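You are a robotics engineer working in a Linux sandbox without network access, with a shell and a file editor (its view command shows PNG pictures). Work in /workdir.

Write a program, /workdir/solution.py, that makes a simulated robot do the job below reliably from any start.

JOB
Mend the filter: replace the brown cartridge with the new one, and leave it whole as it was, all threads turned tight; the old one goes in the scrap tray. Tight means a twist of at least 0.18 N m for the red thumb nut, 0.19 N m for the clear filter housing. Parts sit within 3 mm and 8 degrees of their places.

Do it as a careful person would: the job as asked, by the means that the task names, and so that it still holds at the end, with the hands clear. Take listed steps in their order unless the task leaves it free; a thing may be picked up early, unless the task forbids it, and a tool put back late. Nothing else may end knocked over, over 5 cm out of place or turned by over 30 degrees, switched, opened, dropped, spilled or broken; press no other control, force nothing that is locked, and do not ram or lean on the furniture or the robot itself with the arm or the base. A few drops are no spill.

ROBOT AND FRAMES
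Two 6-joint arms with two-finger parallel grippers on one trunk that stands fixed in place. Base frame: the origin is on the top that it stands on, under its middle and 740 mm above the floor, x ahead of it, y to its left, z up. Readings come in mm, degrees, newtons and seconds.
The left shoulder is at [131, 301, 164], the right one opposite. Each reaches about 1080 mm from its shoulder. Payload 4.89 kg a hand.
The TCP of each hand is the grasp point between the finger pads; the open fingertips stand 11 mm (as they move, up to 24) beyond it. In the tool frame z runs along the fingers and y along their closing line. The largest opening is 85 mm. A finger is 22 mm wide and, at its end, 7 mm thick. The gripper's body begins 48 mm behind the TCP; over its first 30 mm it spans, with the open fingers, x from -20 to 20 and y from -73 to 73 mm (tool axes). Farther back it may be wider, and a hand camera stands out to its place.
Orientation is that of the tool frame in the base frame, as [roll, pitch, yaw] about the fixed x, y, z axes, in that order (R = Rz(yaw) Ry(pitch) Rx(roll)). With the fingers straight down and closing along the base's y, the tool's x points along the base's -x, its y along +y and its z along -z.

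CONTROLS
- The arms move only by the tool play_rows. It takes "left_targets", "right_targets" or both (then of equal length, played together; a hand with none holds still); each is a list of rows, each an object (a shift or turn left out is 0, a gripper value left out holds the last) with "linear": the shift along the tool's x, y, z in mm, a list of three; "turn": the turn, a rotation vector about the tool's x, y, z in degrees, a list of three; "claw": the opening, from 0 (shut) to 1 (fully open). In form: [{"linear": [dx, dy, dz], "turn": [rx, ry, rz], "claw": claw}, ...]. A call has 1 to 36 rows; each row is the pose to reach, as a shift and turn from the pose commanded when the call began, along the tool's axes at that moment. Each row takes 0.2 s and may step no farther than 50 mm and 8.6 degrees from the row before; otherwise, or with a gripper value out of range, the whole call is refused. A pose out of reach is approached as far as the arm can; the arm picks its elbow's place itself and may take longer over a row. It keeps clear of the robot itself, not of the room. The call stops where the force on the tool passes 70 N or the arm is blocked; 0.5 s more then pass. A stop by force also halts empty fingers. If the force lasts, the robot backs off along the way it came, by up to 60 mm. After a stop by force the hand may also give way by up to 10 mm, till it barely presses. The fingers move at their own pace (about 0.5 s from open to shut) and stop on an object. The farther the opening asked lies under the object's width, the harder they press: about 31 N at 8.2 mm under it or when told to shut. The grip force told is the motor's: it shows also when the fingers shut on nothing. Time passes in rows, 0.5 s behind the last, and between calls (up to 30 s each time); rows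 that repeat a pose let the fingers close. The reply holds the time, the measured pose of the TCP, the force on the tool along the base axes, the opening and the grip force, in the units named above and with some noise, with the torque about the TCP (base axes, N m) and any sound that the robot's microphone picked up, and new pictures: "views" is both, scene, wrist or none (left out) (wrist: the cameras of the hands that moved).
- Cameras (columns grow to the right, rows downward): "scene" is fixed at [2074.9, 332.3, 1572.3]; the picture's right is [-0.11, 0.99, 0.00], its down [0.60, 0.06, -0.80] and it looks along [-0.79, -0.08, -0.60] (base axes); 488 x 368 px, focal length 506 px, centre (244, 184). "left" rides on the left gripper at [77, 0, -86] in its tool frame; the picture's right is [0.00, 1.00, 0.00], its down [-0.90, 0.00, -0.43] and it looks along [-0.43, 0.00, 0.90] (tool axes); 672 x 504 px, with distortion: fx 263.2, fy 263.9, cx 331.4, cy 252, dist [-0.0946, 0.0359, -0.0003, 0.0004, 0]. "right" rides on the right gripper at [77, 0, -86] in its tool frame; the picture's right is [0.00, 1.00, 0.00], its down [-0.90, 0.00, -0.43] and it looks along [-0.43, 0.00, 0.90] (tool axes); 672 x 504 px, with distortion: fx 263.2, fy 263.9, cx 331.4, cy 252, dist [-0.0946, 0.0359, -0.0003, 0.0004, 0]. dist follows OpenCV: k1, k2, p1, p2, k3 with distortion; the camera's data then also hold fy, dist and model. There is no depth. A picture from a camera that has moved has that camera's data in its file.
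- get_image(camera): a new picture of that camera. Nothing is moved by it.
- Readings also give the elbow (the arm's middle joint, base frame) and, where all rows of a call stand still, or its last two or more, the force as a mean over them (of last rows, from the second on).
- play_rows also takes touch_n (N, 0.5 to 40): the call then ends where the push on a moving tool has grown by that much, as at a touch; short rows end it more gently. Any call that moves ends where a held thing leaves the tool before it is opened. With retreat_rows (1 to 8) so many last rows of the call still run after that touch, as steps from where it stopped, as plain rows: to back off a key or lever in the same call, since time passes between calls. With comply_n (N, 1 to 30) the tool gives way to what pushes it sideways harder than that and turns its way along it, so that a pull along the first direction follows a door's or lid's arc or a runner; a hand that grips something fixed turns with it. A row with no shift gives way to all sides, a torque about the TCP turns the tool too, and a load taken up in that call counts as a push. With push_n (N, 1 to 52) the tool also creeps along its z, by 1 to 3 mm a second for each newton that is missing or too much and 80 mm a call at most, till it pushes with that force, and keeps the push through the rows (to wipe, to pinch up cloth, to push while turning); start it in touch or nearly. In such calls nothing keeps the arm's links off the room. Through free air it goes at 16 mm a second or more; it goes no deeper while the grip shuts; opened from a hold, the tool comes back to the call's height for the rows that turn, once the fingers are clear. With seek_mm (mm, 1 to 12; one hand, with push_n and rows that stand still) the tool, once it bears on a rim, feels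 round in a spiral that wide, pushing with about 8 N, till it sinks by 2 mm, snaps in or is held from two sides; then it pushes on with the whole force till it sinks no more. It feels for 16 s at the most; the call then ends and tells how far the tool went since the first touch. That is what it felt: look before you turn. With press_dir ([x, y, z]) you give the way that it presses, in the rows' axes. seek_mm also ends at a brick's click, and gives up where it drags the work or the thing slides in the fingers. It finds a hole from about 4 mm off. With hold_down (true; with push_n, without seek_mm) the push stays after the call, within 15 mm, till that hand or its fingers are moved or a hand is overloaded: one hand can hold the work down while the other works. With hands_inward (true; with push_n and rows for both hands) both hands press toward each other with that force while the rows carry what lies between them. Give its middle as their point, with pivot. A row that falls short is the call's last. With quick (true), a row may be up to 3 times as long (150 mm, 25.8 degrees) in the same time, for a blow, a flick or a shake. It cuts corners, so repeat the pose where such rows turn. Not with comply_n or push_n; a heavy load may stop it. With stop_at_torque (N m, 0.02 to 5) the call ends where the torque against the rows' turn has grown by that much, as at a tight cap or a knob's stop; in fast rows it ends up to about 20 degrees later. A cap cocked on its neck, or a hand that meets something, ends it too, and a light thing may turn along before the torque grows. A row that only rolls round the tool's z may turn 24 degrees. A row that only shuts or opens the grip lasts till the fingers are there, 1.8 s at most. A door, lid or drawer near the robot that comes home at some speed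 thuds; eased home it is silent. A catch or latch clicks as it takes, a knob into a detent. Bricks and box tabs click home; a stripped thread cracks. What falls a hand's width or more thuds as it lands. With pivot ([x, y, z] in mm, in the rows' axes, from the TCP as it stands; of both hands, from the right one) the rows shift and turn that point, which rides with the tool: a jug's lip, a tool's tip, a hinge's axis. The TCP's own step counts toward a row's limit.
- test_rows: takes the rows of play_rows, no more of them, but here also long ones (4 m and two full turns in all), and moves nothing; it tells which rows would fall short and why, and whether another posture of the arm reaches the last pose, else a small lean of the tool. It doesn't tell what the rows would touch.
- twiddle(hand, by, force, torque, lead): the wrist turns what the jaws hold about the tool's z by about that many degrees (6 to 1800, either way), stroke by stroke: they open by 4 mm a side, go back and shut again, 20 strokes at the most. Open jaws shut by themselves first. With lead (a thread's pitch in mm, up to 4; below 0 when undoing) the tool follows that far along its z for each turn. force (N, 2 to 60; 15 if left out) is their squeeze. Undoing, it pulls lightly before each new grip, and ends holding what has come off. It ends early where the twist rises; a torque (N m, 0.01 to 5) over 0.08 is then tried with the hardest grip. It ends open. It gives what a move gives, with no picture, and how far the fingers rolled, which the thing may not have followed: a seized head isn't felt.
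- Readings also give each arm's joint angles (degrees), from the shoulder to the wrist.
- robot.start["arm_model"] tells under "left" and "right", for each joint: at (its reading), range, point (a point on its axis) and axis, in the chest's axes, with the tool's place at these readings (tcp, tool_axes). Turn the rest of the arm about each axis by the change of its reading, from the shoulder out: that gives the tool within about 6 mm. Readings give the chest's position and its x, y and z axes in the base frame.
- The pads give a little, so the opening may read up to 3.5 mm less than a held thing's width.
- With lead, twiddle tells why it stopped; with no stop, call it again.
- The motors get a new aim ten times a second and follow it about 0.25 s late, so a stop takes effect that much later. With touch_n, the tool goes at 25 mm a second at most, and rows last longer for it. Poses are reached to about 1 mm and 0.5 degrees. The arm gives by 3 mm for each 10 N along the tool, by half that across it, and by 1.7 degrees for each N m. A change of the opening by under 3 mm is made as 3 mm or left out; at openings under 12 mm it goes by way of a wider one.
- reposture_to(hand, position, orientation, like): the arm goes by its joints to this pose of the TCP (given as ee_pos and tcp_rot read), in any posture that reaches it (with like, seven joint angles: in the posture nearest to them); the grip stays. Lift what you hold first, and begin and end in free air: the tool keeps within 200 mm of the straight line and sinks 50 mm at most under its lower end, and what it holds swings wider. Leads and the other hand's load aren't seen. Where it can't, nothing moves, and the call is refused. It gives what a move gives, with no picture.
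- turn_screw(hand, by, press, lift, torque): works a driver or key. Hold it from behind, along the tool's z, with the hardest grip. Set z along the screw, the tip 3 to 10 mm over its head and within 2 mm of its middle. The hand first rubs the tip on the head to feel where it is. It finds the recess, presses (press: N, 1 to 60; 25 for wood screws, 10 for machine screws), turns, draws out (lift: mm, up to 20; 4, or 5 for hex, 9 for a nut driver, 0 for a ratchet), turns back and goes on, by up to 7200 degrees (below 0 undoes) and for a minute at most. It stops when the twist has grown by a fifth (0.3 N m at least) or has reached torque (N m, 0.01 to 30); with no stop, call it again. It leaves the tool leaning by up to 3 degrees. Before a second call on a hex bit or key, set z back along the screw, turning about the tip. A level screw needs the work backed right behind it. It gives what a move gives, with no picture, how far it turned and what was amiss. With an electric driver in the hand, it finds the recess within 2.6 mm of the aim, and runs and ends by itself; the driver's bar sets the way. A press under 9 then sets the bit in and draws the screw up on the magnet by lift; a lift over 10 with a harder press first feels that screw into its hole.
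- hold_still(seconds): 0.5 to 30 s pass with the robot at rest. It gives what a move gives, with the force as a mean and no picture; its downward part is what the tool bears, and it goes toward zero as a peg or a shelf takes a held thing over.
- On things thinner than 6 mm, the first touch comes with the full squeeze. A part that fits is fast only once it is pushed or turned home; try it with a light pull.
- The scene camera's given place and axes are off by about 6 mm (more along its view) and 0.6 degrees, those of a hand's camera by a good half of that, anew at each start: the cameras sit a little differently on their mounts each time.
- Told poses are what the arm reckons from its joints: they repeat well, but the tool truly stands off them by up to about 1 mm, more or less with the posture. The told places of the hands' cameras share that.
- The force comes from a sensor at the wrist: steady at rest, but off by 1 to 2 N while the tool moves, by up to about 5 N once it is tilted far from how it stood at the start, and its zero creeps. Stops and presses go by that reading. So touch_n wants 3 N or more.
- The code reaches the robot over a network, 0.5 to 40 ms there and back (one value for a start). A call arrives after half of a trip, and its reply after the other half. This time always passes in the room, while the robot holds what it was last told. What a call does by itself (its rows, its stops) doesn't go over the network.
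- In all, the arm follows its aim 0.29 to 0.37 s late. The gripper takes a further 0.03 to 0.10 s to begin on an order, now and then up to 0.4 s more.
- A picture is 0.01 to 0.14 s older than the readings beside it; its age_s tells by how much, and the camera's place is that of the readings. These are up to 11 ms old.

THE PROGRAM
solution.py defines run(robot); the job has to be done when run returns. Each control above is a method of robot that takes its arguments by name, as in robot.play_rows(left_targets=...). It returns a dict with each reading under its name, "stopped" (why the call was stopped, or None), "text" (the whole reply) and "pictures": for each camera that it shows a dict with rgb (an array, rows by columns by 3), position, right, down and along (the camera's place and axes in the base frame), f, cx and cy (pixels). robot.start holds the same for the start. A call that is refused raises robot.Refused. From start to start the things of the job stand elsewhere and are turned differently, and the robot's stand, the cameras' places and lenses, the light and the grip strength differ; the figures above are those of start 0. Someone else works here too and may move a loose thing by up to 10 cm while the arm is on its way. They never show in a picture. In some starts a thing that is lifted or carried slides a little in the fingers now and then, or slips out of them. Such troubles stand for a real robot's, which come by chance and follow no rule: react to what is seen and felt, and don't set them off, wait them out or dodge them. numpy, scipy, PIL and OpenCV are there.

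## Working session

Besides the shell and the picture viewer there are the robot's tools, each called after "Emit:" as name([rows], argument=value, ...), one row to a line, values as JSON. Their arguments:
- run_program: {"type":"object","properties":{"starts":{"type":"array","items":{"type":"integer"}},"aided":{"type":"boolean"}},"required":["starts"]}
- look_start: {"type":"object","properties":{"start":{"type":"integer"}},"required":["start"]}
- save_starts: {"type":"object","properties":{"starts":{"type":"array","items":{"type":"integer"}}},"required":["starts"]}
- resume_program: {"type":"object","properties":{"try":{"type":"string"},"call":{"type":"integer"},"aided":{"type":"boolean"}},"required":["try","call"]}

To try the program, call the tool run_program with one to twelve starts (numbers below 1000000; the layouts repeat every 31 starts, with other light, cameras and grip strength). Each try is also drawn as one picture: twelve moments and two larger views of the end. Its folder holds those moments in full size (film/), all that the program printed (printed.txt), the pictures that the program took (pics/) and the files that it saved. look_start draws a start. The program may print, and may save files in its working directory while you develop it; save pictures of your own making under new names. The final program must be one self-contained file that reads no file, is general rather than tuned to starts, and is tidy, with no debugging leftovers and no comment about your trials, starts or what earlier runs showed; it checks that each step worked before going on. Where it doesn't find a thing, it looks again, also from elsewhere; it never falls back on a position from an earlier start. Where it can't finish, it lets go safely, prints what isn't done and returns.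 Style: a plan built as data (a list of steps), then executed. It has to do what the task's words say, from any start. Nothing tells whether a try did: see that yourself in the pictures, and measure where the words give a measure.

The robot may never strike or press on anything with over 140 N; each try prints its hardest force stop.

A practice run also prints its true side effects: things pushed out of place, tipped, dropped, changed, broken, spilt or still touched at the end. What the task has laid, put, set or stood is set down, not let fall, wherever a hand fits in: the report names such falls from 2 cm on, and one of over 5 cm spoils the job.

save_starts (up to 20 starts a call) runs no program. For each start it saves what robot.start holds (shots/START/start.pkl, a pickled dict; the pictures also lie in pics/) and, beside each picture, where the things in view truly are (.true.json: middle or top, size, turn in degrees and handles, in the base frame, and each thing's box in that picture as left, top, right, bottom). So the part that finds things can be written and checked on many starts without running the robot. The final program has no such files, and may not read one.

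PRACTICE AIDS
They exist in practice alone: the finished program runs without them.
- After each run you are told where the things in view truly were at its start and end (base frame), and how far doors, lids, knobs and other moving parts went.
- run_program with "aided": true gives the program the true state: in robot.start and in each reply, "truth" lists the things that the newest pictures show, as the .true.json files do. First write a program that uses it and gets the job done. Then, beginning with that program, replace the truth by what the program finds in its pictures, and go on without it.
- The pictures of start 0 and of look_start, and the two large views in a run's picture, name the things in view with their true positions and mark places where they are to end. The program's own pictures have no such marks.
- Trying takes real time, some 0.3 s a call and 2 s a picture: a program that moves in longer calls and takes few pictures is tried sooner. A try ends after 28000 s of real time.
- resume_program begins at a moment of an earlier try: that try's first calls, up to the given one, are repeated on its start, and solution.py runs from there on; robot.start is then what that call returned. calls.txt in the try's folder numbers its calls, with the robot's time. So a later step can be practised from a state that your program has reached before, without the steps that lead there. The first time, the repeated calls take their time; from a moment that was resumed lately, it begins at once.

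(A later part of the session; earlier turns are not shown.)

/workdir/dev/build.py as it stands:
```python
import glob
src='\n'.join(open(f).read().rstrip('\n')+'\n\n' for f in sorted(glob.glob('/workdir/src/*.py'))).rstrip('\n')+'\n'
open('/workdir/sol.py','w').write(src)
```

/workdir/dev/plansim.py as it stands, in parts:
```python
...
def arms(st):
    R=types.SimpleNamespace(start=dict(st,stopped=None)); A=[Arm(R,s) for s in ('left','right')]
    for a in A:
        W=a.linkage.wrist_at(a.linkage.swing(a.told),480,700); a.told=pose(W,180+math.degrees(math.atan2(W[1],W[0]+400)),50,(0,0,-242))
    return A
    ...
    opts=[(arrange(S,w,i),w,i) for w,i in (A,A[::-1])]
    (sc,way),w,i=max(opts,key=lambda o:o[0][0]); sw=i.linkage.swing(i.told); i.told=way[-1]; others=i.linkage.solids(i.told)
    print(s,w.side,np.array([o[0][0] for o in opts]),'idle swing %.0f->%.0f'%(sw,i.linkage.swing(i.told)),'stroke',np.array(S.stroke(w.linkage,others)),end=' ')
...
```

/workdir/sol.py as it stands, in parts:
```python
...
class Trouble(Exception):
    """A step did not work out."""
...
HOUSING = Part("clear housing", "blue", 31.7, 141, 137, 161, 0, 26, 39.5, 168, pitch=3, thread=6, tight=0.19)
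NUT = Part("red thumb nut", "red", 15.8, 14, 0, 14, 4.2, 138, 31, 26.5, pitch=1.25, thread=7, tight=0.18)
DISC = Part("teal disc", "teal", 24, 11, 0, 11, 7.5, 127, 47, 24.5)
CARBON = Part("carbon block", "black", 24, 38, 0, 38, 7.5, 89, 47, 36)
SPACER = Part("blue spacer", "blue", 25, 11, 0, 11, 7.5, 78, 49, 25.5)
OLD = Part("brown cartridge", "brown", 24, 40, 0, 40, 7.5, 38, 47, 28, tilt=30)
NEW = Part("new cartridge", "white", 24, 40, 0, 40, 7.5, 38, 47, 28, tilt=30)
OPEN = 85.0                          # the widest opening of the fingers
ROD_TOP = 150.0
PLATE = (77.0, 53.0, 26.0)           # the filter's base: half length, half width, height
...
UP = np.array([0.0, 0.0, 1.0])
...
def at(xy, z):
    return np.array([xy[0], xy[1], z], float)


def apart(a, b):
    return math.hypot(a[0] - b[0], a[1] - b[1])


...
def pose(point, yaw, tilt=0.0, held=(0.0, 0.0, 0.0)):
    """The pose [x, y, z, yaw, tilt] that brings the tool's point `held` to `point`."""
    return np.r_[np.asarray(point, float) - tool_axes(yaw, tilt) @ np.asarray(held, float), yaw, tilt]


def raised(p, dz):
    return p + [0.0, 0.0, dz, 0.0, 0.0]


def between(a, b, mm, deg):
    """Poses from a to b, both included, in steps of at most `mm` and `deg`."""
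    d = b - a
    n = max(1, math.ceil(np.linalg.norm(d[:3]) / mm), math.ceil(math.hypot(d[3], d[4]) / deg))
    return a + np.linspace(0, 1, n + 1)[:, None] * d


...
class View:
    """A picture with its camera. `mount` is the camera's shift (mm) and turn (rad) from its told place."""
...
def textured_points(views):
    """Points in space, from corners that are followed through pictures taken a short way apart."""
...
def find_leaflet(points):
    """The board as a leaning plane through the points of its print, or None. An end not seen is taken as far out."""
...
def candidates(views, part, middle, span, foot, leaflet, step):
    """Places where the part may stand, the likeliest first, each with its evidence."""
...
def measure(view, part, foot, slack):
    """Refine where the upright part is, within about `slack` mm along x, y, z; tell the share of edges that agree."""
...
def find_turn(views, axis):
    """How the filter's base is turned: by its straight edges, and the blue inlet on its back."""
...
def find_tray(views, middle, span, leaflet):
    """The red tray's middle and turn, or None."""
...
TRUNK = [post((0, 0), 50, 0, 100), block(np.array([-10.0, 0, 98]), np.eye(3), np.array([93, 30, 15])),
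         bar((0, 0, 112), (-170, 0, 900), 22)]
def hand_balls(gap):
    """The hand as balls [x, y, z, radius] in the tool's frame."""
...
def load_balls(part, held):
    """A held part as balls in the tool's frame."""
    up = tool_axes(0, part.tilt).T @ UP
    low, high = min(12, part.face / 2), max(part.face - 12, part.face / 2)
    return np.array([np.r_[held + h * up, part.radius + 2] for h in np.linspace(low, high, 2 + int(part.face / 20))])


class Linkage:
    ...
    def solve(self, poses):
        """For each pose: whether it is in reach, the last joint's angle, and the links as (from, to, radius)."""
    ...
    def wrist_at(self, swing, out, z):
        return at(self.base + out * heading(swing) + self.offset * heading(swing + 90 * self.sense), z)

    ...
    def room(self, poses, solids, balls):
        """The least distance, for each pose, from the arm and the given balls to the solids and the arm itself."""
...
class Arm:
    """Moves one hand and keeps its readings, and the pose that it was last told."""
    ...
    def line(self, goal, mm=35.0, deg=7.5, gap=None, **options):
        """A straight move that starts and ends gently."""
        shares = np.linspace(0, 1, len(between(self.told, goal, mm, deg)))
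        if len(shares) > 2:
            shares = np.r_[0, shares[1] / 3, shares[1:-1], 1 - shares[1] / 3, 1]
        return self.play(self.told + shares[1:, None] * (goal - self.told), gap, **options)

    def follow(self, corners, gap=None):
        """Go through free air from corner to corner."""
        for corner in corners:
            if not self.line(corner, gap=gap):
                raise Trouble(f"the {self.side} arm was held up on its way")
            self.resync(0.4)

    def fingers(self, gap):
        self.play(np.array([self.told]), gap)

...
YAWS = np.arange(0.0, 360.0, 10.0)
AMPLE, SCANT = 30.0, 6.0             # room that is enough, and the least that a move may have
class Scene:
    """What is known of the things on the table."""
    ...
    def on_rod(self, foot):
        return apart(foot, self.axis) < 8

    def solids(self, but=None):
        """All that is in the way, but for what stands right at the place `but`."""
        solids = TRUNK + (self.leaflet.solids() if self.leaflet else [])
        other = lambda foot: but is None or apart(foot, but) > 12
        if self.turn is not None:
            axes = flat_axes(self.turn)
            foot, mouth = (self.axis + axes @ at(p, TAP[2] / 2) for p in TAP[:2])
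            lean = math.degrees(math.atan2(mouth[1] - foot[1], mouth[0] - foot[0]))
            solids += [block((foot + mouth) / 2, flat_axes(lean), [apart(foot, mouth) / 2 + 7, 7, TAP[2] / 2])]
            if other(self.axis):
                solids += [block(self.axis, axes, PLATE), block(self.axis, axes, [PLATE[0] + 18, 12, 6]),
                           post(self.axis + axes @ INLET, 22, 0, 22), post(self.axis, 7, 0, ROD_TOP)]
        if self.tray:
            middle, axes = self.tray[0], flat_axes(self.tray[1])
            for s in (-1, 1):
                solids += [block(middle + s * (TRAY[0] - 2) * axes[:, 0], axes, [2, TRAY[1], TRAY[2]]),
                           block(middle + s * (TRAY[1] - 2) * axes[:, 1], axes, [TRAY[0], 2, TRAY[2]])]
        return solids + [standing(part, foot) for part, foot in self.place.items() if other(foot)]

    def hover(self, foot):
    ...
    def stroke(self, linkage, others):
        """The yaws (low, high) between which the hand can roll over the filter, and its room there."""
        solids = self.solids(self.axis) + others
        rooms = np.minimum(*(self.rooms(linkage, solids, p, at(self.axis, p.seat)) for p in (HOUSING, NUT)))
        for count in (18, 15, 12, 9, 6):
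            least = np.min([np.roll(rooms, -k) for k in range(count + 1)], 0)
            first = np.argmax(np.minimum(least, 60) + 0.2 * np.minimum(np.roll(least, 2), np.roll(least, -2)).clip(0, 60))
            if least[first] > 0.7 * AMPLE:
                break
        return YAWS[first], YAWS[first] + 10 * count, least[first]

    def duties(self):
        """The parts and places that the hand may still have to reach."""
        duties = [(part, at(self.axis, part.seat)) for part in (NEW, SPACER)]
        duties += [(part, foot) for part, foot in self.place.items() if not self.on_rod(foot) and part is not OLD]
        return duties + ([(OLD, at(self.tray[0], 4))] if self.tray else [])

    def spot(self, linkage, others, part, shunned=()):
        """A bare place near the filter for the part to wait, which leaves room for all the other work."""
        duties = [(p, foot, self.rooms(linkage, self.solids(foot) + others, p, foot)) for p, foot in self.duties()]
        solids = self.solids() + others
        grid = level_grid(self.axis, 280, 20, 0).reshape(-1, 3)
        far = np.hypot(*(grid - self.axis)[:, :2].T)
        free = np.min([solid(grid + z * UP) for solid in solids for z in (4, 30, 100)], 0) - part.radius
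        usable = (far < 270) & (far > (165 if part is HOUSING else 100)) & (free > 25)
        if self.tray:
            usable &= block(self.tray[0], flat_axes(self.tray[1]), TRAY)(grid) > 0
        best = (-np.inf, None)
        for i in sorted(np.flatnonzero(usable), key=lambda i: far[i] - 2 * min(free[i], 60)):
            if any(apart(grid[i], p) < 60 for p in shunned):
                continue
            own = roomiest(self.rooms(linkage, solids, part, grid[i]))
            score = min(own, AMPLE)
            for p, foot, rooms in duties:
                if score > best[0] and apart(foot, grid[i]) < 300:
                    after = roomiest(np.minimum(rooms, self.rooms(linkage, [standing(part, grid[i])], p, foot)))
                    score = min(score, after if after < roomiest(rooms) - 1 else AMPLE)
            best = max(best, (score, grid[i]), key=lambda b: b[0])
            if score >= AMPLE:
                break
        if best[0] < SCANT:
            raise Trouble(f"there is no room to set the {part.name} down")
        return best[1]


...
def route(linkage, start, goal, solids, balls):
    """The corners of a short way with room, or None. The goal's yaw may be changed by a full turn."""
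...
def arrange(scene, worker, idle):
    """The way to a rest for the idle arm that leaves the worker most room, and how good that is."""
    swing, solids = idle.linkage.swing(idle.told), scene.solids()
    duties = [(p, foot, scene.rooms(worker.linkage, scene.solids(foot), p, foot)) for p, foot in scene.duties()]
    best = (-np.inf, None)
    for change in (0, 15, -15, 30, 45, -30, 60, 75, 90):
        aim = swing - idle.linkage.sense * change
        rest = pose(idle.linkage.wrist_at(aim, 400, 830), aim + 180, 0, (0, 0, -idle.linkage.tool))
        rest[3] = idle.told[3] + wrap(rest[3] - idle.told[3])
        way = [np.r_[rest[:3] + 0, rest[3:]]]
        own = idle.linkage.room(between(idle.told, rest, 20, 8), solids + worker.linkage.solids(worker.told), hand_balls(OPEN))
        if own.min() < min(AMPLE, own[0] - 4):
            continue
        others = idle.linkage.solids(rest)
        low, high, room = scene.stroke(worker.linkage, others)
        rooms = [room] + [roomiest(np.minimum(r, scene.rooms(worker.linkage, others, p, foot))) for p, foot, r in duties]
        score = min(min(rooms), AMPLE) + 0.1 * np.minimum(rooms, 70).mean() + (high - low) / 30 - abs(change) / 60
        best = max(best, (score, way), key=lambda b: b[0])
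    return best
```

View /workdir/dev/z.png

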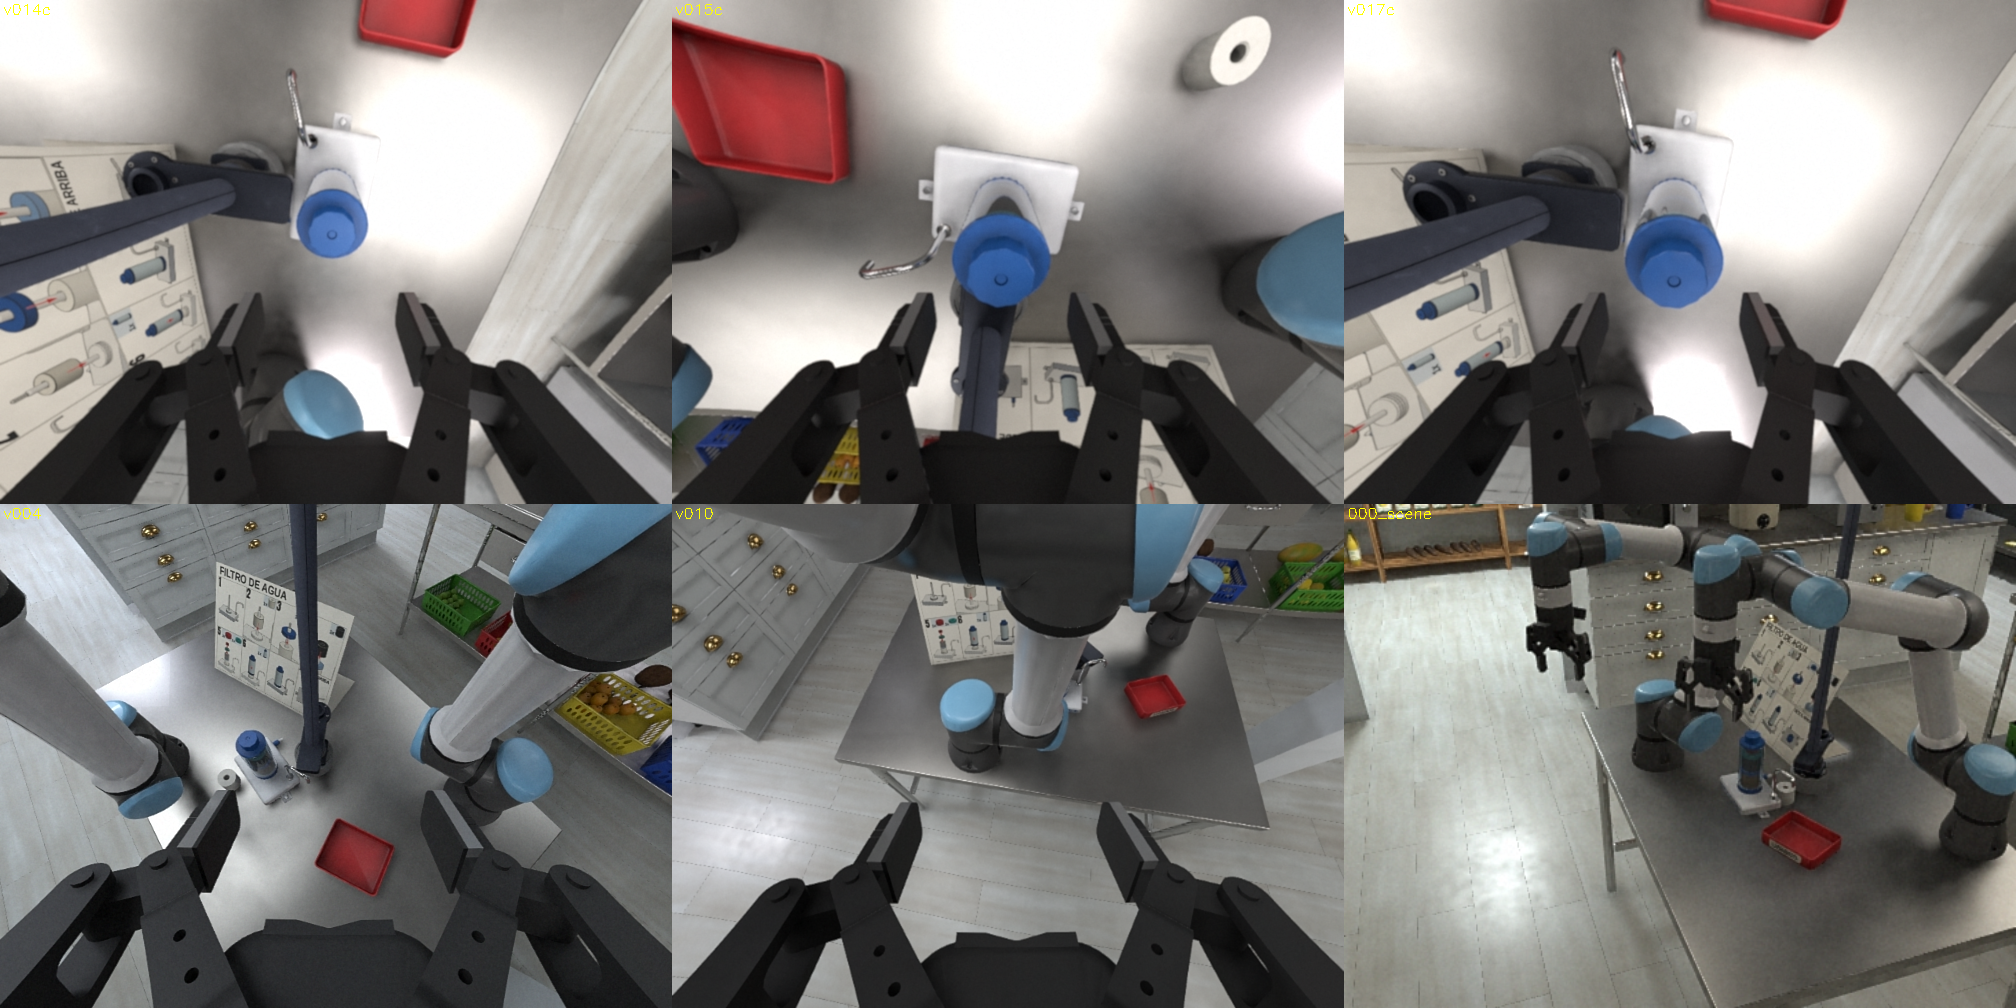

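```bash
cd /workdir; python3 - <<'E'
s=open('/workdir/src/e_scene.py').read()
s=s.replace('''    def solids(self, but=None):
        """All that is in the way, but for what stands right at the place `but`."""''','''    def solids(self, but=None, stack=True):
        """All that is in the way, but for what stands right at the place `but`, with or without the filter's parts."""''')
s=s.replace('''for part, foot in self.place.items() if other(foot)]''','''for part, foot in self.place.items()
                         if other(foot) and (stack or not self.on_rod(foot))]''')
s=s.replace("self.rooms(linkage, self.solids(foot) + others, p, foot)) for p, foot in self.duties()]","self.rooms(linkage, self.solids(foot, False) + others, p, foot)) for p, foot in self.duties()]")
s=s.replace("scene.rooms(worker.linkage, scene.solids(foot), p, foot))","scene.rooms(worker.linkage, scene.solids(foot, False), p, foot))")
s=s.replace("if least[first] > 0.7 * AMPLE:","if least[first] > min(0.7 * AMPLE, rooms.max() - 3):")
s=s.replace("        way = [np.r_[rest[:3] + 0, rest[3:]]]\n","").replace("(score, way), key=lambda b: b[0])\n    return best\n","(score, rest), key=lambda b: b[0])\n    return best\n").replace('"""The way to a rest for the idle arm that leaves the worker most room, and how good that is."""','"""How well the worker can do the job, and the pose in which the idle arm then leaves it most room."""')
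open('/workdir/src/e_scene.py','w').write(s)
E
sed -i 's/i.told=way\[-1\]/i.told=way/' dev/plansim.py
cat > src/f_job.py <<'E'
# --------------------------------------------------------------------------- the work

class Lost(Trouble):
    """The part is not in the fingers, or not where it was thought to be."""


class Job:
    def __init__(self, robot):
        self.arms = [Arm(robot, side) for side in ("left", "right")]
        self.arm = self.idle = None
        self.scene = Scene()
        self.views = []              # overviews of the table
        self.sightings = []          # close pictures of the screwed-on parts, for the camera's calibration
        self.load = self.held = None     # the part in the fingers, and the middle of its underside in the tool's frame
        self.screwed = {HOUSING, NUT}

    # ----- getting about

    def others(self):
        return self.idle.linkage.solids(self.idle.told)

    def balls(self, gap):
        return hand_balls(gap) if self.load is None else np.r_[hand_balls(gap), load_balls(self.load, self.held)]

    def way(self, goal, gap=None):
        balls = self.balls(max(gap or 0, self.arm.gap))
        return route(self.arm.linkage, self.arm.told, goal, self.scene.solids() + self.others(), balls)

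    def go(self, goals, gap=None):
        """Take the hand to the first of these poses that can be reached."""
        for goal in goals:
            way = self.way(goal, gap)
            if way:
                self.arm.follow(way, gap)
                return
        raise Trouble("the hand has no free way to where it is needed")

    def go_over(self, part, foot):
        """Bring the hand over `foot`, turned so that it has room to go down to the part there."""
        linkage, hover = self.arm.linkage, self.scene.hover(foot)
        rooms = self.scene.rooms(linkage, self.scene.solids(foot) + self.others(), part, foot)
        rooms = np.minimum(rooms, np.minimum(np.roll(rooms, 1), np.roll(rooms, -1)) + 8)
        rolls = linkage.solve(np.array([pose(hover, yaw, part.tilt, part.held) for yaw in YAWS]))[1]
        merit = np.minimum(rooms, 1.3 * AMPLE) - np.abs(rolls - linkage.solve(self.arm.told[None])[1]) / 40
        yaws = [YAWS[i] for i in np.argsort(-merit)[:6] if rooms[i] > SCANT - 4]
        self.go([pose(hover, yaw, part.tilt, part.held) for yaw in yaws], None if self.load else part.opening)

    def aim(self, part, foot):
        """The pose, turned as the hand is, that has the part at `foot` in the fingers."""
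        return pose(foot, self.arm.told[3], part.tilt, part.held if self.load is None else self.held)

    # ----- getting to know the table

    def survey(self):
        """Look round from high up, the arms pointing as they do, till the things on the table are found."""
        scene, points = self.scene, []
        swings = [arm.linkage.swing(arm.told) for arm in self.arms]
        for turn, tilts in ((0, (5, 50)), (45, (25, 55)), (-45, (25, 55))):
            for (arm, other), swing in zip((self.arms, self.arms[::-1]), swings):
                for tilt in tilts:
                    wrists = [arm.linkage.wrist_at(swing, out, z) for out, z in ((480, 700), (430, 700), (400, 745))]
                    yaw = 180 + turn + math.degrees(math.atan2(wrists[0][1], wrists[0][0] + 400))
                    poses = np.array([pose(w, yaw, tilt, (0, 0, -arm.linkage.tool)) for w in wrists])
                    solids = TRUNK + other.linkage.solids(other.told)
                    if arm.linkage.room(np.r_[between(arm.told, poses[0], 20, 8), poses], solids, hand_balls(OPEN)).min() > SCANT:
                        views = []
                        for p in poses:
                            arm.follow([p])
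                            views.append(arm.look())
                        points.append(textured_points(views))
                        self.views += views[::2]
            scene.leaflet = find_leaflet(np.concatenate(points))
            filters = candidates(self.views, HOUSING, (250, 0), 600, HOUSING.seat, scene.leaflet, 2.5)
            if filters and filters[0][1] > 0.6:
                self.set_axis(filters[0][0])
                if self.take_stock() and scene.leaflet:
                    return
        if scene.axis is None:
            raise Trouble("the filter is not to be seen")

    def set_axis(self, axis):
        scene = self.scene
        mounted = list(scene.place) if scene.axis is None else [p for p, foot in scene.place.items() if scene.on_rod(foot)]
        scene.axis = at(axis, 0)
        for part in mounted or (HOUSING, NUT, DISC, CARBON, SPACER, OLD):
            scene.place[part] = at(axis, part.seat)

    def take_stock(self):
        """Find the base's turn, the tray and the new cartridge in the overviews; tell whether all are there."""
        scene = self.scene
        scene.turn = find_turn(self.views, scene.axis)
        scene.tray = find_tray(self.views, scene.axis, 500, scene.leaflet) or scene.tray
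        found = [foot for foot, score in candidates(self.views, NEW, scene.axis, 400, 0, scene.leaflet, 1.6)
                 if score > 0.55 and apart(foot, scene.axis) > PLATE[1] + 15]
        if found:
            scene.place[NEW] = found[0]
        return bool(scene.tray and found)

    def choose_arm(self):
        """One arm does the work; the other one is put out of its way."""
        options = [(*arrange(self.scene, worker, idle), worker, idle) for worker, idle in (self.arms, self.arms[::-1])]
        _, rest, self.arm, self.idle = max(options, key=lambda option: option[0])
        if rest is None:
            raise Trouble("neither arm has room to work")
        self.idle.follow([rest])

    def measure_filter(self):
        """Look at the housing's cap from several sides: that gives both its axis and the camera's true place."""
        axis = self.scene.axis
        low, high, _ = self.scene.stroke(self.arm.linkage, self.others())
        middle = (low + high) / 2
        for yaw, tilt, z in ((high, 0, 330), (middle, 20, 370), (low, 0, 330), (low, 0, 235), (middle, 25, 250),
                             (middle, 0, 235), (high, 0, 235)):
            way = self.way(pose(at(axis, z), yaw, tilt), OPEN)
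            if way:
                self.arm.follow(way, OPEN)
                self.sightings.append((self.arm.look(), HOUSING))
        self.calibrate()
        far, self.views = self.views, [view for view, _ in self.sightings]
        if not self.take_stock():
            self.views += far
            self.take_stock()

    def measure_nut(self):
        """The nut on its rod, seen from close by, refines the calibration for things between the fingers."""
        low, high, _ = self.scene.stroke(self.arm.linkage, self.others())
        foot = self.scene.place[NUT]
        self.go([pose(self.scene.hover(foot), high, 0, NUT.held)], 70)
        turn = self.arm.told[3] - high
        for yaw, lift in ((high, 32), (high, 2), (low, 2), (low, 32)):
            self.arm.follow([pose(foot + lift * UP, yaw + turn, 0, NUT.held)])
            self.sightings.append((self.arm.look(), NUT))
        self.calibrate()

    def calibrate(self):
        if len(self.sightings) < 4:
            raise Trouble("the hand has no room to look at the filter")
        axis, self.arm.mount, miss = calibrate(self.sightings, self.scene.axis)
        if miss > 0.7:
            raise Trouble("the pictures of the filter don't agree")
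        self.set_axis(axis)

    # ----- taking and setting down

    def take(self, part):
        """Get the part into the fingers, from wherever it is."""
        if part in self.screwed:
            self.unscrew(part)
        else:
            foot = self.approach(part)
            if not self.descend(self.aim(part, foot), part.height + 12, 6):
                self.arm.follow([self.aim(part, self.scene.hover(foot))])
                raise Lost(f"the fingers met something on their way to the {part.name}")
            self.grip(part)
        foot = self.scene.place.pop(part)
        self.load, self.held = part, part.held
        self.arm.line(self.aim(part, self.scene.hover(foot)), mm=12)
        self.check_hold(foot)

    def approach(self, part):
        """Go over the part and see where exactly it stands."""
        scene = self.scene
        for _ in range(4):
            foot = scene.place[part]
            self.go_over(part, foot)
            view = self.arm.look()
            if scene.on_rod(foot):
                return foot
            found = candidates([view], part, foot, 140, foot[2], scene.leaflet, 1.0)
            if not found or found[0][1] < 0.3:
                raise Trouble(f"the {part.name} is not to be seen")
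            scene.place[part] = measure(view, part, found[0][0], (5, 5, 0))[0]
            if apart(scene.place[part], foot) < 12:
                return scene.place[part]
        raise Trouble(f"the {part.name} doesn't stay in its place")

    def descend(self, goal, careful, force):
        """Go down to a pose, feeling the way for the last `careful` mm; tell whether nothing was met."""
        if self.arm.told[2] > goal[2] + careful:
            self.arm.follow([raised(goal, careful)])
        return self.arm.line(goal, mm=5, touch_n=force)

    def grip(self, part):
        self.arm.fingers(0)
        if abs(self.arm.gap - part.width) > 3.5:
            self.arm.fingers(part.opening)
            self.arm.follow([self.aim(part, self.scene.hover(self.scene.place[part]))])
            raise Lost(f"the fingers did not close on the {part.name}")

    def check_hold(self, foot):
        part = self.load
        if abs(self.arm.gap - part.width) > 3.5:
            self.load = None
            self.scene.place[part] = foot
            raise Lost(f"the {part.name} slipped out of the fingers")

    def see_load(self):
        """Measure how the part sits in the fingers."""
        view = self.arm.look()
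        foot, agree = measure(view, self.load, view.tcp + view.tool @ self.held, (3, 3, 2))
        self.held = (foot - view.tcp) @ view.tool
        return view

    def release(self, foot):
        part = self.load
        self.arm.fingers(part.opening)
        self.load = None
        self.scene.place[part] = foot
        self.arm.line(self.aim(part, self.scene.hover(foot)), mm=20)

    def set_down(self, foot):
        """Lower the held part till it stands on the level of `foot`, and let go."""
        part = self.load
        self.descend(self.aim(part, foot - 4 * UP), 14, 4)
        self.check_hold(foot)
        if abs((self.arm.tcp + self.arm.axes @ self.held)[2] - foot[2]) > 3.5 or not self.arm.stopped:
            raise Trouble(f"the {part.name} did not come to stand")
        self.release(foot)

    def aside(self, part):
        foot = self.scene.spot(self.arm.linkage, self.others(), part)
        self.go_over(part, foot)
        self.check_hold(foot)
        self.see_load()
        self.set_down(foot)

    def into_tray(self, part):
        for _ in range(3):
            foot = at(self.scene.tray[0], 4)
            self.go_over(part, foot)
            self.check_hold(foot)
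            view = self.see_load()
            self.scene.tray = find_tray([view], foot, 130, self.scene.leaflet) or self.scene.tray
            if apart(self.scene.tray[0], foot) < 12:
                break
        self.set_down(foot)

    def onto_rod(self, part):
        rest = at(self.scene.axis, part.seat + part.thread)
        self.go_over(part, rest)
        self.check_hold(rest)
        self.see_load()
        self.descend(self.aim(part, rest - 4 * UP), ROD_TOP + 12 - rest[2], 6)
        short = (self.arm.tcp + self.arm.axes @ self.held)[2] - rest[2]
        if short > 3:
            raise Trouble(f"the {part.name} does not go onto the rod")
        if part.thread:
            self.screw_on(part)
        else:
            self.release(rest)

    def move(self, part, put):
        """Take a part and put it somewhere; if it gets lost on the way, begin again."""
        for attempts_left in range(4, -1, -1):
            try:
                self.take(part)
                return put(self, part)
            except Lost:
                if not attempts_left:
                    raise

    # ----- threads

    def rolling(self):
        """The yaws (low, high) for strokes over the filter, as the hand is turned now."""
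        low, high, _ = self.scene.stroke(self.arm.linkage, self.others())
        linkage = self.arm.linkage
        for turn in (0, -360, 360, -720):
            goal = np.r_[self.arm.told[:3], (low + high) / 2 + turn, 0]
            if linkage.solve(between(self.arm.told, goal, 20, 8))[0].all():
                return low + turn, high + turn
        raise Trouble("the wrist can't turn over the filter")

    def unscrew(self, part):
        """Turn the part off its thread stroke by stroke, and end holding it."""
        arm, seat = self.arm, self.scene.place[part]
        grip_at = lambda rise, yaw: pose(seat + rise * UP, yaw, 0, part.held)
        low, _, _ = self.scene.stroke(arm.linkage, self.others())
        self.go([grip_at(35, low)], part.opening)
        low, high = self.rolling()
        lead, rise = part.pitch * (high - low) / 360, 0.0
        if not self.descend(grip_at(0, low), 35, 8):
            raise Trouble(f"the fingers met something on their way to the {part.name}")
        while rise < 2.5 * part.thread:
            arm.line(grip_at(min(rise, part.thread), low), deg=20)
            slack = arm.force[2]
            self.grip(part)
            arm.line(grip_at(min(rise, part.thread) + lead + 0.5, high), deg=12)
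            rise += lead
            if rise > part.thread - 2:
                arm.play(np.array([raised(arm.told, 2.5)] * 3))
                if arm.force[2] > slack - 4.5:
                    self.screwed.remove(part)
                    return
            arm.fingers(part.width + 14)
        raise Trouble(f"the {part.name} does not come off its thread")

    def screw_on(self, part):
        """Turn the held part, which rests on its thread, till it is tight, and let go."""
        arm, seat = self.arm, at(self.scene.axis, part.seat)
        grip_at = lambda rise, yaw: pose(seat + rise * UP, yaw, 0, part.held)
        low, high = self.rolling()
        lead, rise = part.pitch * (high - low) / 360, part.thread
        arm.fingers(part.width + 14)
        self.load = None
        self.scene.place[part] = seat
        while True:
            arm.line(grip_at(max(rise, 0), high), deg=20)
            self.grip(part)
            start = arm.told[3]
            arm.line(grip_at(max(rise - lead - 0.5, -0.5), low), deg=12, stop_at_torque=0.1)
            rise -= part.pitch * (start - arm.told[3]) / 360
            stopped = arm.stopped
            arm.fingers(part.width + 14)
            if stopped and rise < part.thread / 2:
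                break
            if rise < -part.thread:
                raise Trouble(f"the {part.name} does not take its thread")
        for _ in range(4):
            arm.line(grip_at(0, high), deg=20)
            arm.rest()
            zero = arm.twist
            self.grip(part)
            while arm.told[3] > low and arm.twist - zero < part.tight + 0.13:
                arm.play(np.array([grip_at(0, arm.told[3] - (3 if part is HOUSING else 6))] * 2))
            twist = arm.twist - zero
            arm.fingers(part.width + 14)
            if twist >= part.tight + 0.13:
                self.screwed.add(part)
                arm.line(grip_at(45, arm.told[3]), mm=20)
                return
        raise Trouble(f"the {part.name} does not get tight")

    def withdraw(self):
        self.arm.follow([raised(self.arm.told, 110)], OPEN)
E
cat > src/g_plan.py <<'E'
# --------------------------------------------------------------------------- the plan

PLAN = [
    ("look round", Job.survey),
    ("choose the working arm", Job.choose_arm),
    ("measure the filter", Job.measure_filter),
    ("unscrew the housing and set it aside", Job.move, HOUSING, Job.aside),
    ("measure the nut", Job.measure_nut),
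    ("unscrew the nut and set it aside", Job.move, NUT, Job.aside),
    ("set the disc aside", Job.move, DISC, Job.aside),
    ("set the carbon block aside", Job.move, CARBON, Job.aside),
    ("set the spacer aside", Job.move, SPACER, Job.aside),
    ("put the brown cartridge in the scrap tray", Job.move, OLD, Job.into_tray),
    ("put the new cartridge on", Job.move, NEW, Job.onto_rod),
    ("put the spacer back", Job.move, SPACER, Job.onto_rod),
    ("put the carbon block back", Job.move, CARBON, Job.onto_rod),
    ("put the disc back", Job.move, DISC, Job.onto_rod),
    ("screw the nut on tight", Job.move, NUT, Job.onto_rod),
    ("screw the housing on tight", Job.move, HOUSING, Job.onto_rod),
    ("take the hand away", Job.withdraw),
]


def run(robot):
    job = Job(robot)
    for number, (name, step, *arguments) in enumerate(PLAN):
        try:
            step(job, *arguments)
        except (Trouble, robot.Refused) as trouble:
            print(f"Stopped: {trouble}.")
            print("Not done:", "; ".join(entry[0] for entry in PLAN[number:]) + ".")
            return
        print("Done:", name)
E
cat > dev/rec.py <<'E'
"""dev: record every picture with tool pose and truth; trace the job's calls"""
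import pickle, sol, numpy as np, functools, time
N=[0]; TAG=['']; JOB=[None]; TRUE={}
np.set_printoptions(precision=1,suppress=True,linewidth=200)
NAMES={'clear housing':'clear filter housing','red thumb nut':'red thumb nut','teal disc':'teal pressure disc','carbon block':'black carbon block','blue spacer':'blue spacer ring','brown cartridge':'brown cartridge','new cartridge':'new cartridge'}
def short(x):
    if isinstance(x,sol.Part): return x.name.split()[-1] if 'cartr' not in x.name else x.name.split()[0]
    if isinstance(x,np.ndarray): return str(x) if x.size<8 else 'arr'
    if isinstance(x,(float,np.floating)): return '%.2f'%x
    if isinstance(x,(list,tuple)): return '('+','.join(short(y) for y in x[:4])+')'
    if isinstance(x,sol.View): return 'v%d'%x.n
    if callable(x): return getattr(x,'__name__','f')
    if isinstance(x,(sol.Job,sol.Arm,sol.Scene,sol.Linkage,sol.Leaflet)): return ''
    return str(x)
def true(part):
    t=TRUE.get(NAMES[part.name]); 
    return t and (t['centre'],t['tilt'],t['yaw'])
def install(rows=True):
    def look(self):
        rep=self.robot.get_image(camera=self.side); P=rep['pictures'][self.side]
        N[0]+=1; J=JOB[0]
        pickle.dump(dict(P,tcp=self.tcp,R=self.axes,gap=self.gap,side=self.side,mount=self.mount,told=self.told,truth=rep.get('truth'),load=J and J.load and J.load.name,held=J and J.held),open('v%03d%s.pkl'%(N[0],TAG[0]),'wb'))
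        v=sol.View(P,self.tcp,self.axes,self.gap,self.mount); v.n=N[0]; v.truth=rep.get('truth')
        for t in v.truth or []: TRUE[t['name']]=t
        return v
    sol.Arm.look=look
    read=sol.Arm.read
    def rd(self,rep):
        read(self,rep); self.t=rep.get('t'); self.sq=rep[self.side+'_grasp_force']
        i=rep['text'].lower().find('sound') if rep.get('text') else -1
        if i>=0 or 'heard' in (rep.get('text') or ''): print('      SOUND',self.t,rep['text'][max(i-20,0):i+120].replace('\n',' '))
    sol.Arm.read=rd
    play=sol.Arm.play
    def pl(self,poses,gap=None,**o):
        r=play(self,poses,gap,**o)
        if rows: print('        . t%.0f'%self.t,poses[-1],'at',self.tcp,'f',self.force,'tz %.2f gap %.1f sq %.0f'%(self.twist,self.gap,self.sq),*[f'{k[:5]}={v}' for k,v in o.items()],'' if r else 'STOP '+str(self.stopped)[:70])
        return r
    sol.Arm.play=pl
    init=sol.Job.__init__
    def ini(self,robot): init(self,robot); JOB[0]=self
    sol.Job.__init__=ini
    def wrap(owner,name,ind='  '):
        f=getattr(owner,name)
        @functools.wraps(f)
        def g(*a,**k):
            t0=time.process_time()
            try: r=f(*a,**k)
            except sol.Trouble as e: print(ind+name,'!!',e); raise
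            P=[x for x in a if isinstance(x,sol.Part)]
            print(ind+name,*[short(x) for x in a if short(x)],'->',short(r),'[%.0fs]'%(time.process_time()-t0) if time.process_time()-t0>3 else '',*(['TRUE',true(P[0])] if P and TRUE and owner is sol else []))
            return r
        setattr(owner,name,g)
    for n in ('candidates','measure','calibrate','find_tray','find_turn','arrange'): wrap(sol,n,'    ')
    wrap(sol.Scene,'spot','    ')
    see=sol.Job.see_load
    def sl(self,*a,**k):
        r=see(self,*a,**k); print('  held',short(self.load),self.held-self.load.held); return r
    sol.Job.see_load=sl
def load(f,mount=None):
    P=pickle.load(open(f,'rb')); v=sol.View(P,P['tcp'],P['R'],P['gap'],P['mount'] if mount is None else mount); v.truth=P['truth']; v.side=P['side']; v.name=f; v.P=P; return v
E
cat > solution.py <<'E'
import sys; sys.path[:0]=['/workdir','/workdir/dev']
import sol, rec; rec.install()
def run(robot): sol.run(robot)
E
python3 dev/build.py; python3 -c "import sol"
```

```text
(no output)
```

Emit:
run_program(starts=[3], aided=true)

```text
start 3: the program ran to its end; ended at 321 s after 168 calls; force stops 1, the hardest at 70 N; side effects: none; picture: runs/016_start3/film.png
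truly, at the start (base frame, mm): new cartridge middle [323.0, -72.0, 20.0], turned 74.0 degrees; black carbon block middle [226.0, -14.0, 108.0], turned 45.0 degrees; teal pressure disc middle [226.0, -14.0, 132.0], turned 45.0 degrees; clear filter housing middle [226.0, -14.0, 107.0], turned 45.0 degrees; brown cartridge middle [226.0, -14.0, 58.0], turned 45.0 degrees; filter scrap top [490.0, 179.0, 4.0], turned 68.0 degrees; scrap tray middle [490.0, 179.0, 18.0], turned 68.0 degrees
truly, at the end (base frame, mm): new cartridge middle [323.0, -72.0, 20.0], turned 74.0 degrees; blue spacer ring middle [226.0, -14.0, 84.0], turned 45.0 degrees; black carbon block middle [226.0, -14.0, 108.0], turned 45.0 degrees; teal pressure disc middle [226.0, -14.0, 133.0], turned 45.0 degrees; red thumb nut middle [226.0, -14.0, 150.0], turned -171.0 degrees; clear filter housing middle [167.0, 145.0, 81.0], turned -115.0 degrees; brown cartridge middle [226.0, -14.0, 58.0], turned 45.0 degrees; filter scrap top [490.0, 179.0, 4.0], turned 68.0 degrees; scrap tray middle [490.0, 179.0, 18.0], turned 68.0 degrees; leaflet middle [-190.0, 83.0, 133.0], turned 41.0 degrees
 0.1 -0.6] tz -0.01 gap 44.9 sq 0 
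        . t293 [227.8 -13.7 170.1 180.    0. ] at [227.9 -14.1 170.7] f [-0.1 -0.1 -0.1] tz 0.01 gap 30.8 sq 26 
        . t298 [227.8 -13.7 171.2 360.    0. ] at [226.2 -13.9 171.3] f [-6.7 -0.3  1.4] tz 0.01 gap 30.4 sq 26 
        . t300 [227.8 -13.7 173.8 360.    0. ] at [226.2 -14.  171.3] f [-5.9  0.6 -4.3] tz 0.02 gap 30.4 sq 26 
        . t301 [227.8 -13.7 196.5 360.    0. ] at [227.5 -14.2 196.9] f [-0.1 -0.1 -1. ] tz -0.02 gap 0.0 sq 21 STOP stopped in row 4 (right hand): the held thing left the tool; the comma
        . t303 [227.8 -13.7 196.5 380.    0. ] at [227.5 -14.2 196.7] f [ 0.1 -0.4 -0.6] tz -0.02 gap 48.8 sq 0 
        . t304 [227.8 -13.7 190.5 380.    0. ] at [227.8 -13.8 190.2] f [ 0.5  0.1 -0.7] tz -0.02 gap 48.8 sq 0 
        . t306 [227.8 -13.7 164.5 380.    0. ] at [227.6 -13.6 164.8] f [-0.2 -0.4 -0.9] tz -0.01 gap 48.8 sq 0 touch=6 
        . t308 [227.8 -13.7 164.5 380.    0. ] at [227.8 -13.8 165. ] f [ 0.4 -1.1 -0. ] tz -0.03 gap 32.0 sq 26 
        . t310 [227.8 -13.7 196.5 380.    0. ] at [228.2 -13.2 196.6] f [ 0.   0.  -1.1] tz -0.03 gap 0.0 sq 21 STOP stopped in row 5 (right hand): the held thing left the tool; the comma
        . t312 [227.8 -13.7 196.5 380.    0. ] at [228.3 -13.3 196.3] f [ 0.2 -0.2 -1.1] tz -0.02 gap 48.8 sq 0 
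        . t313 [227.8 -13.7 190.5 380.    0. ] at [227.7 -14.3 190.5] f [ 0.3 -0.2 -0.4] tz -0.01 gap 48.8 sq 0 
        . t315 [227.8 -13.7 164.5 380.    0. ] at [227.7 -13.9 164.5] f [-0.3 -0.4 -0.2] tz -0.01 gap 48.8 sq 0 touch=6 
        . t317 [227.8 -13.7 164.5 380.    0. ] at [227.6 -13.7 164.7] f [-0.2 -0.2  0.1] tz -0.04 gap 32.0 sq 26 
        . t318 [227.8 -13.7 196.5 380.    0. ] at [226.7 -14.2 174.8] f [-4.6 -4.9 14.5] tz 0.00 gap 32.0 sq 26 STOP stopped in row 5 (right hand): the force on the tool passed its limit 
    spot (distance,distance,distance,distance) nut -> [ 267.8 -153.7    0. ] 
        . t321 [ 267.8 -153.7  126.5  270.     0. ] at [237.3 -48.9 156.2] f [ 0.  -0.2  0. ] tz -0.01 gap 0.0 sq 21 STOP stopped in row 5 (right hand): the held thing left the tool; the comma
Stopped: the right arm was held up on its way.
Not done: unscrew the nut and set it aside; set the disc aside; set the carbon block aside; set the spacer aside; put the brown cartridge in the scrap tray; put the new cartridge on; put the spacer back; put the carbon block back; put the disc back; screw the nut on tight; screw the housing on tight; take the hand away.
```

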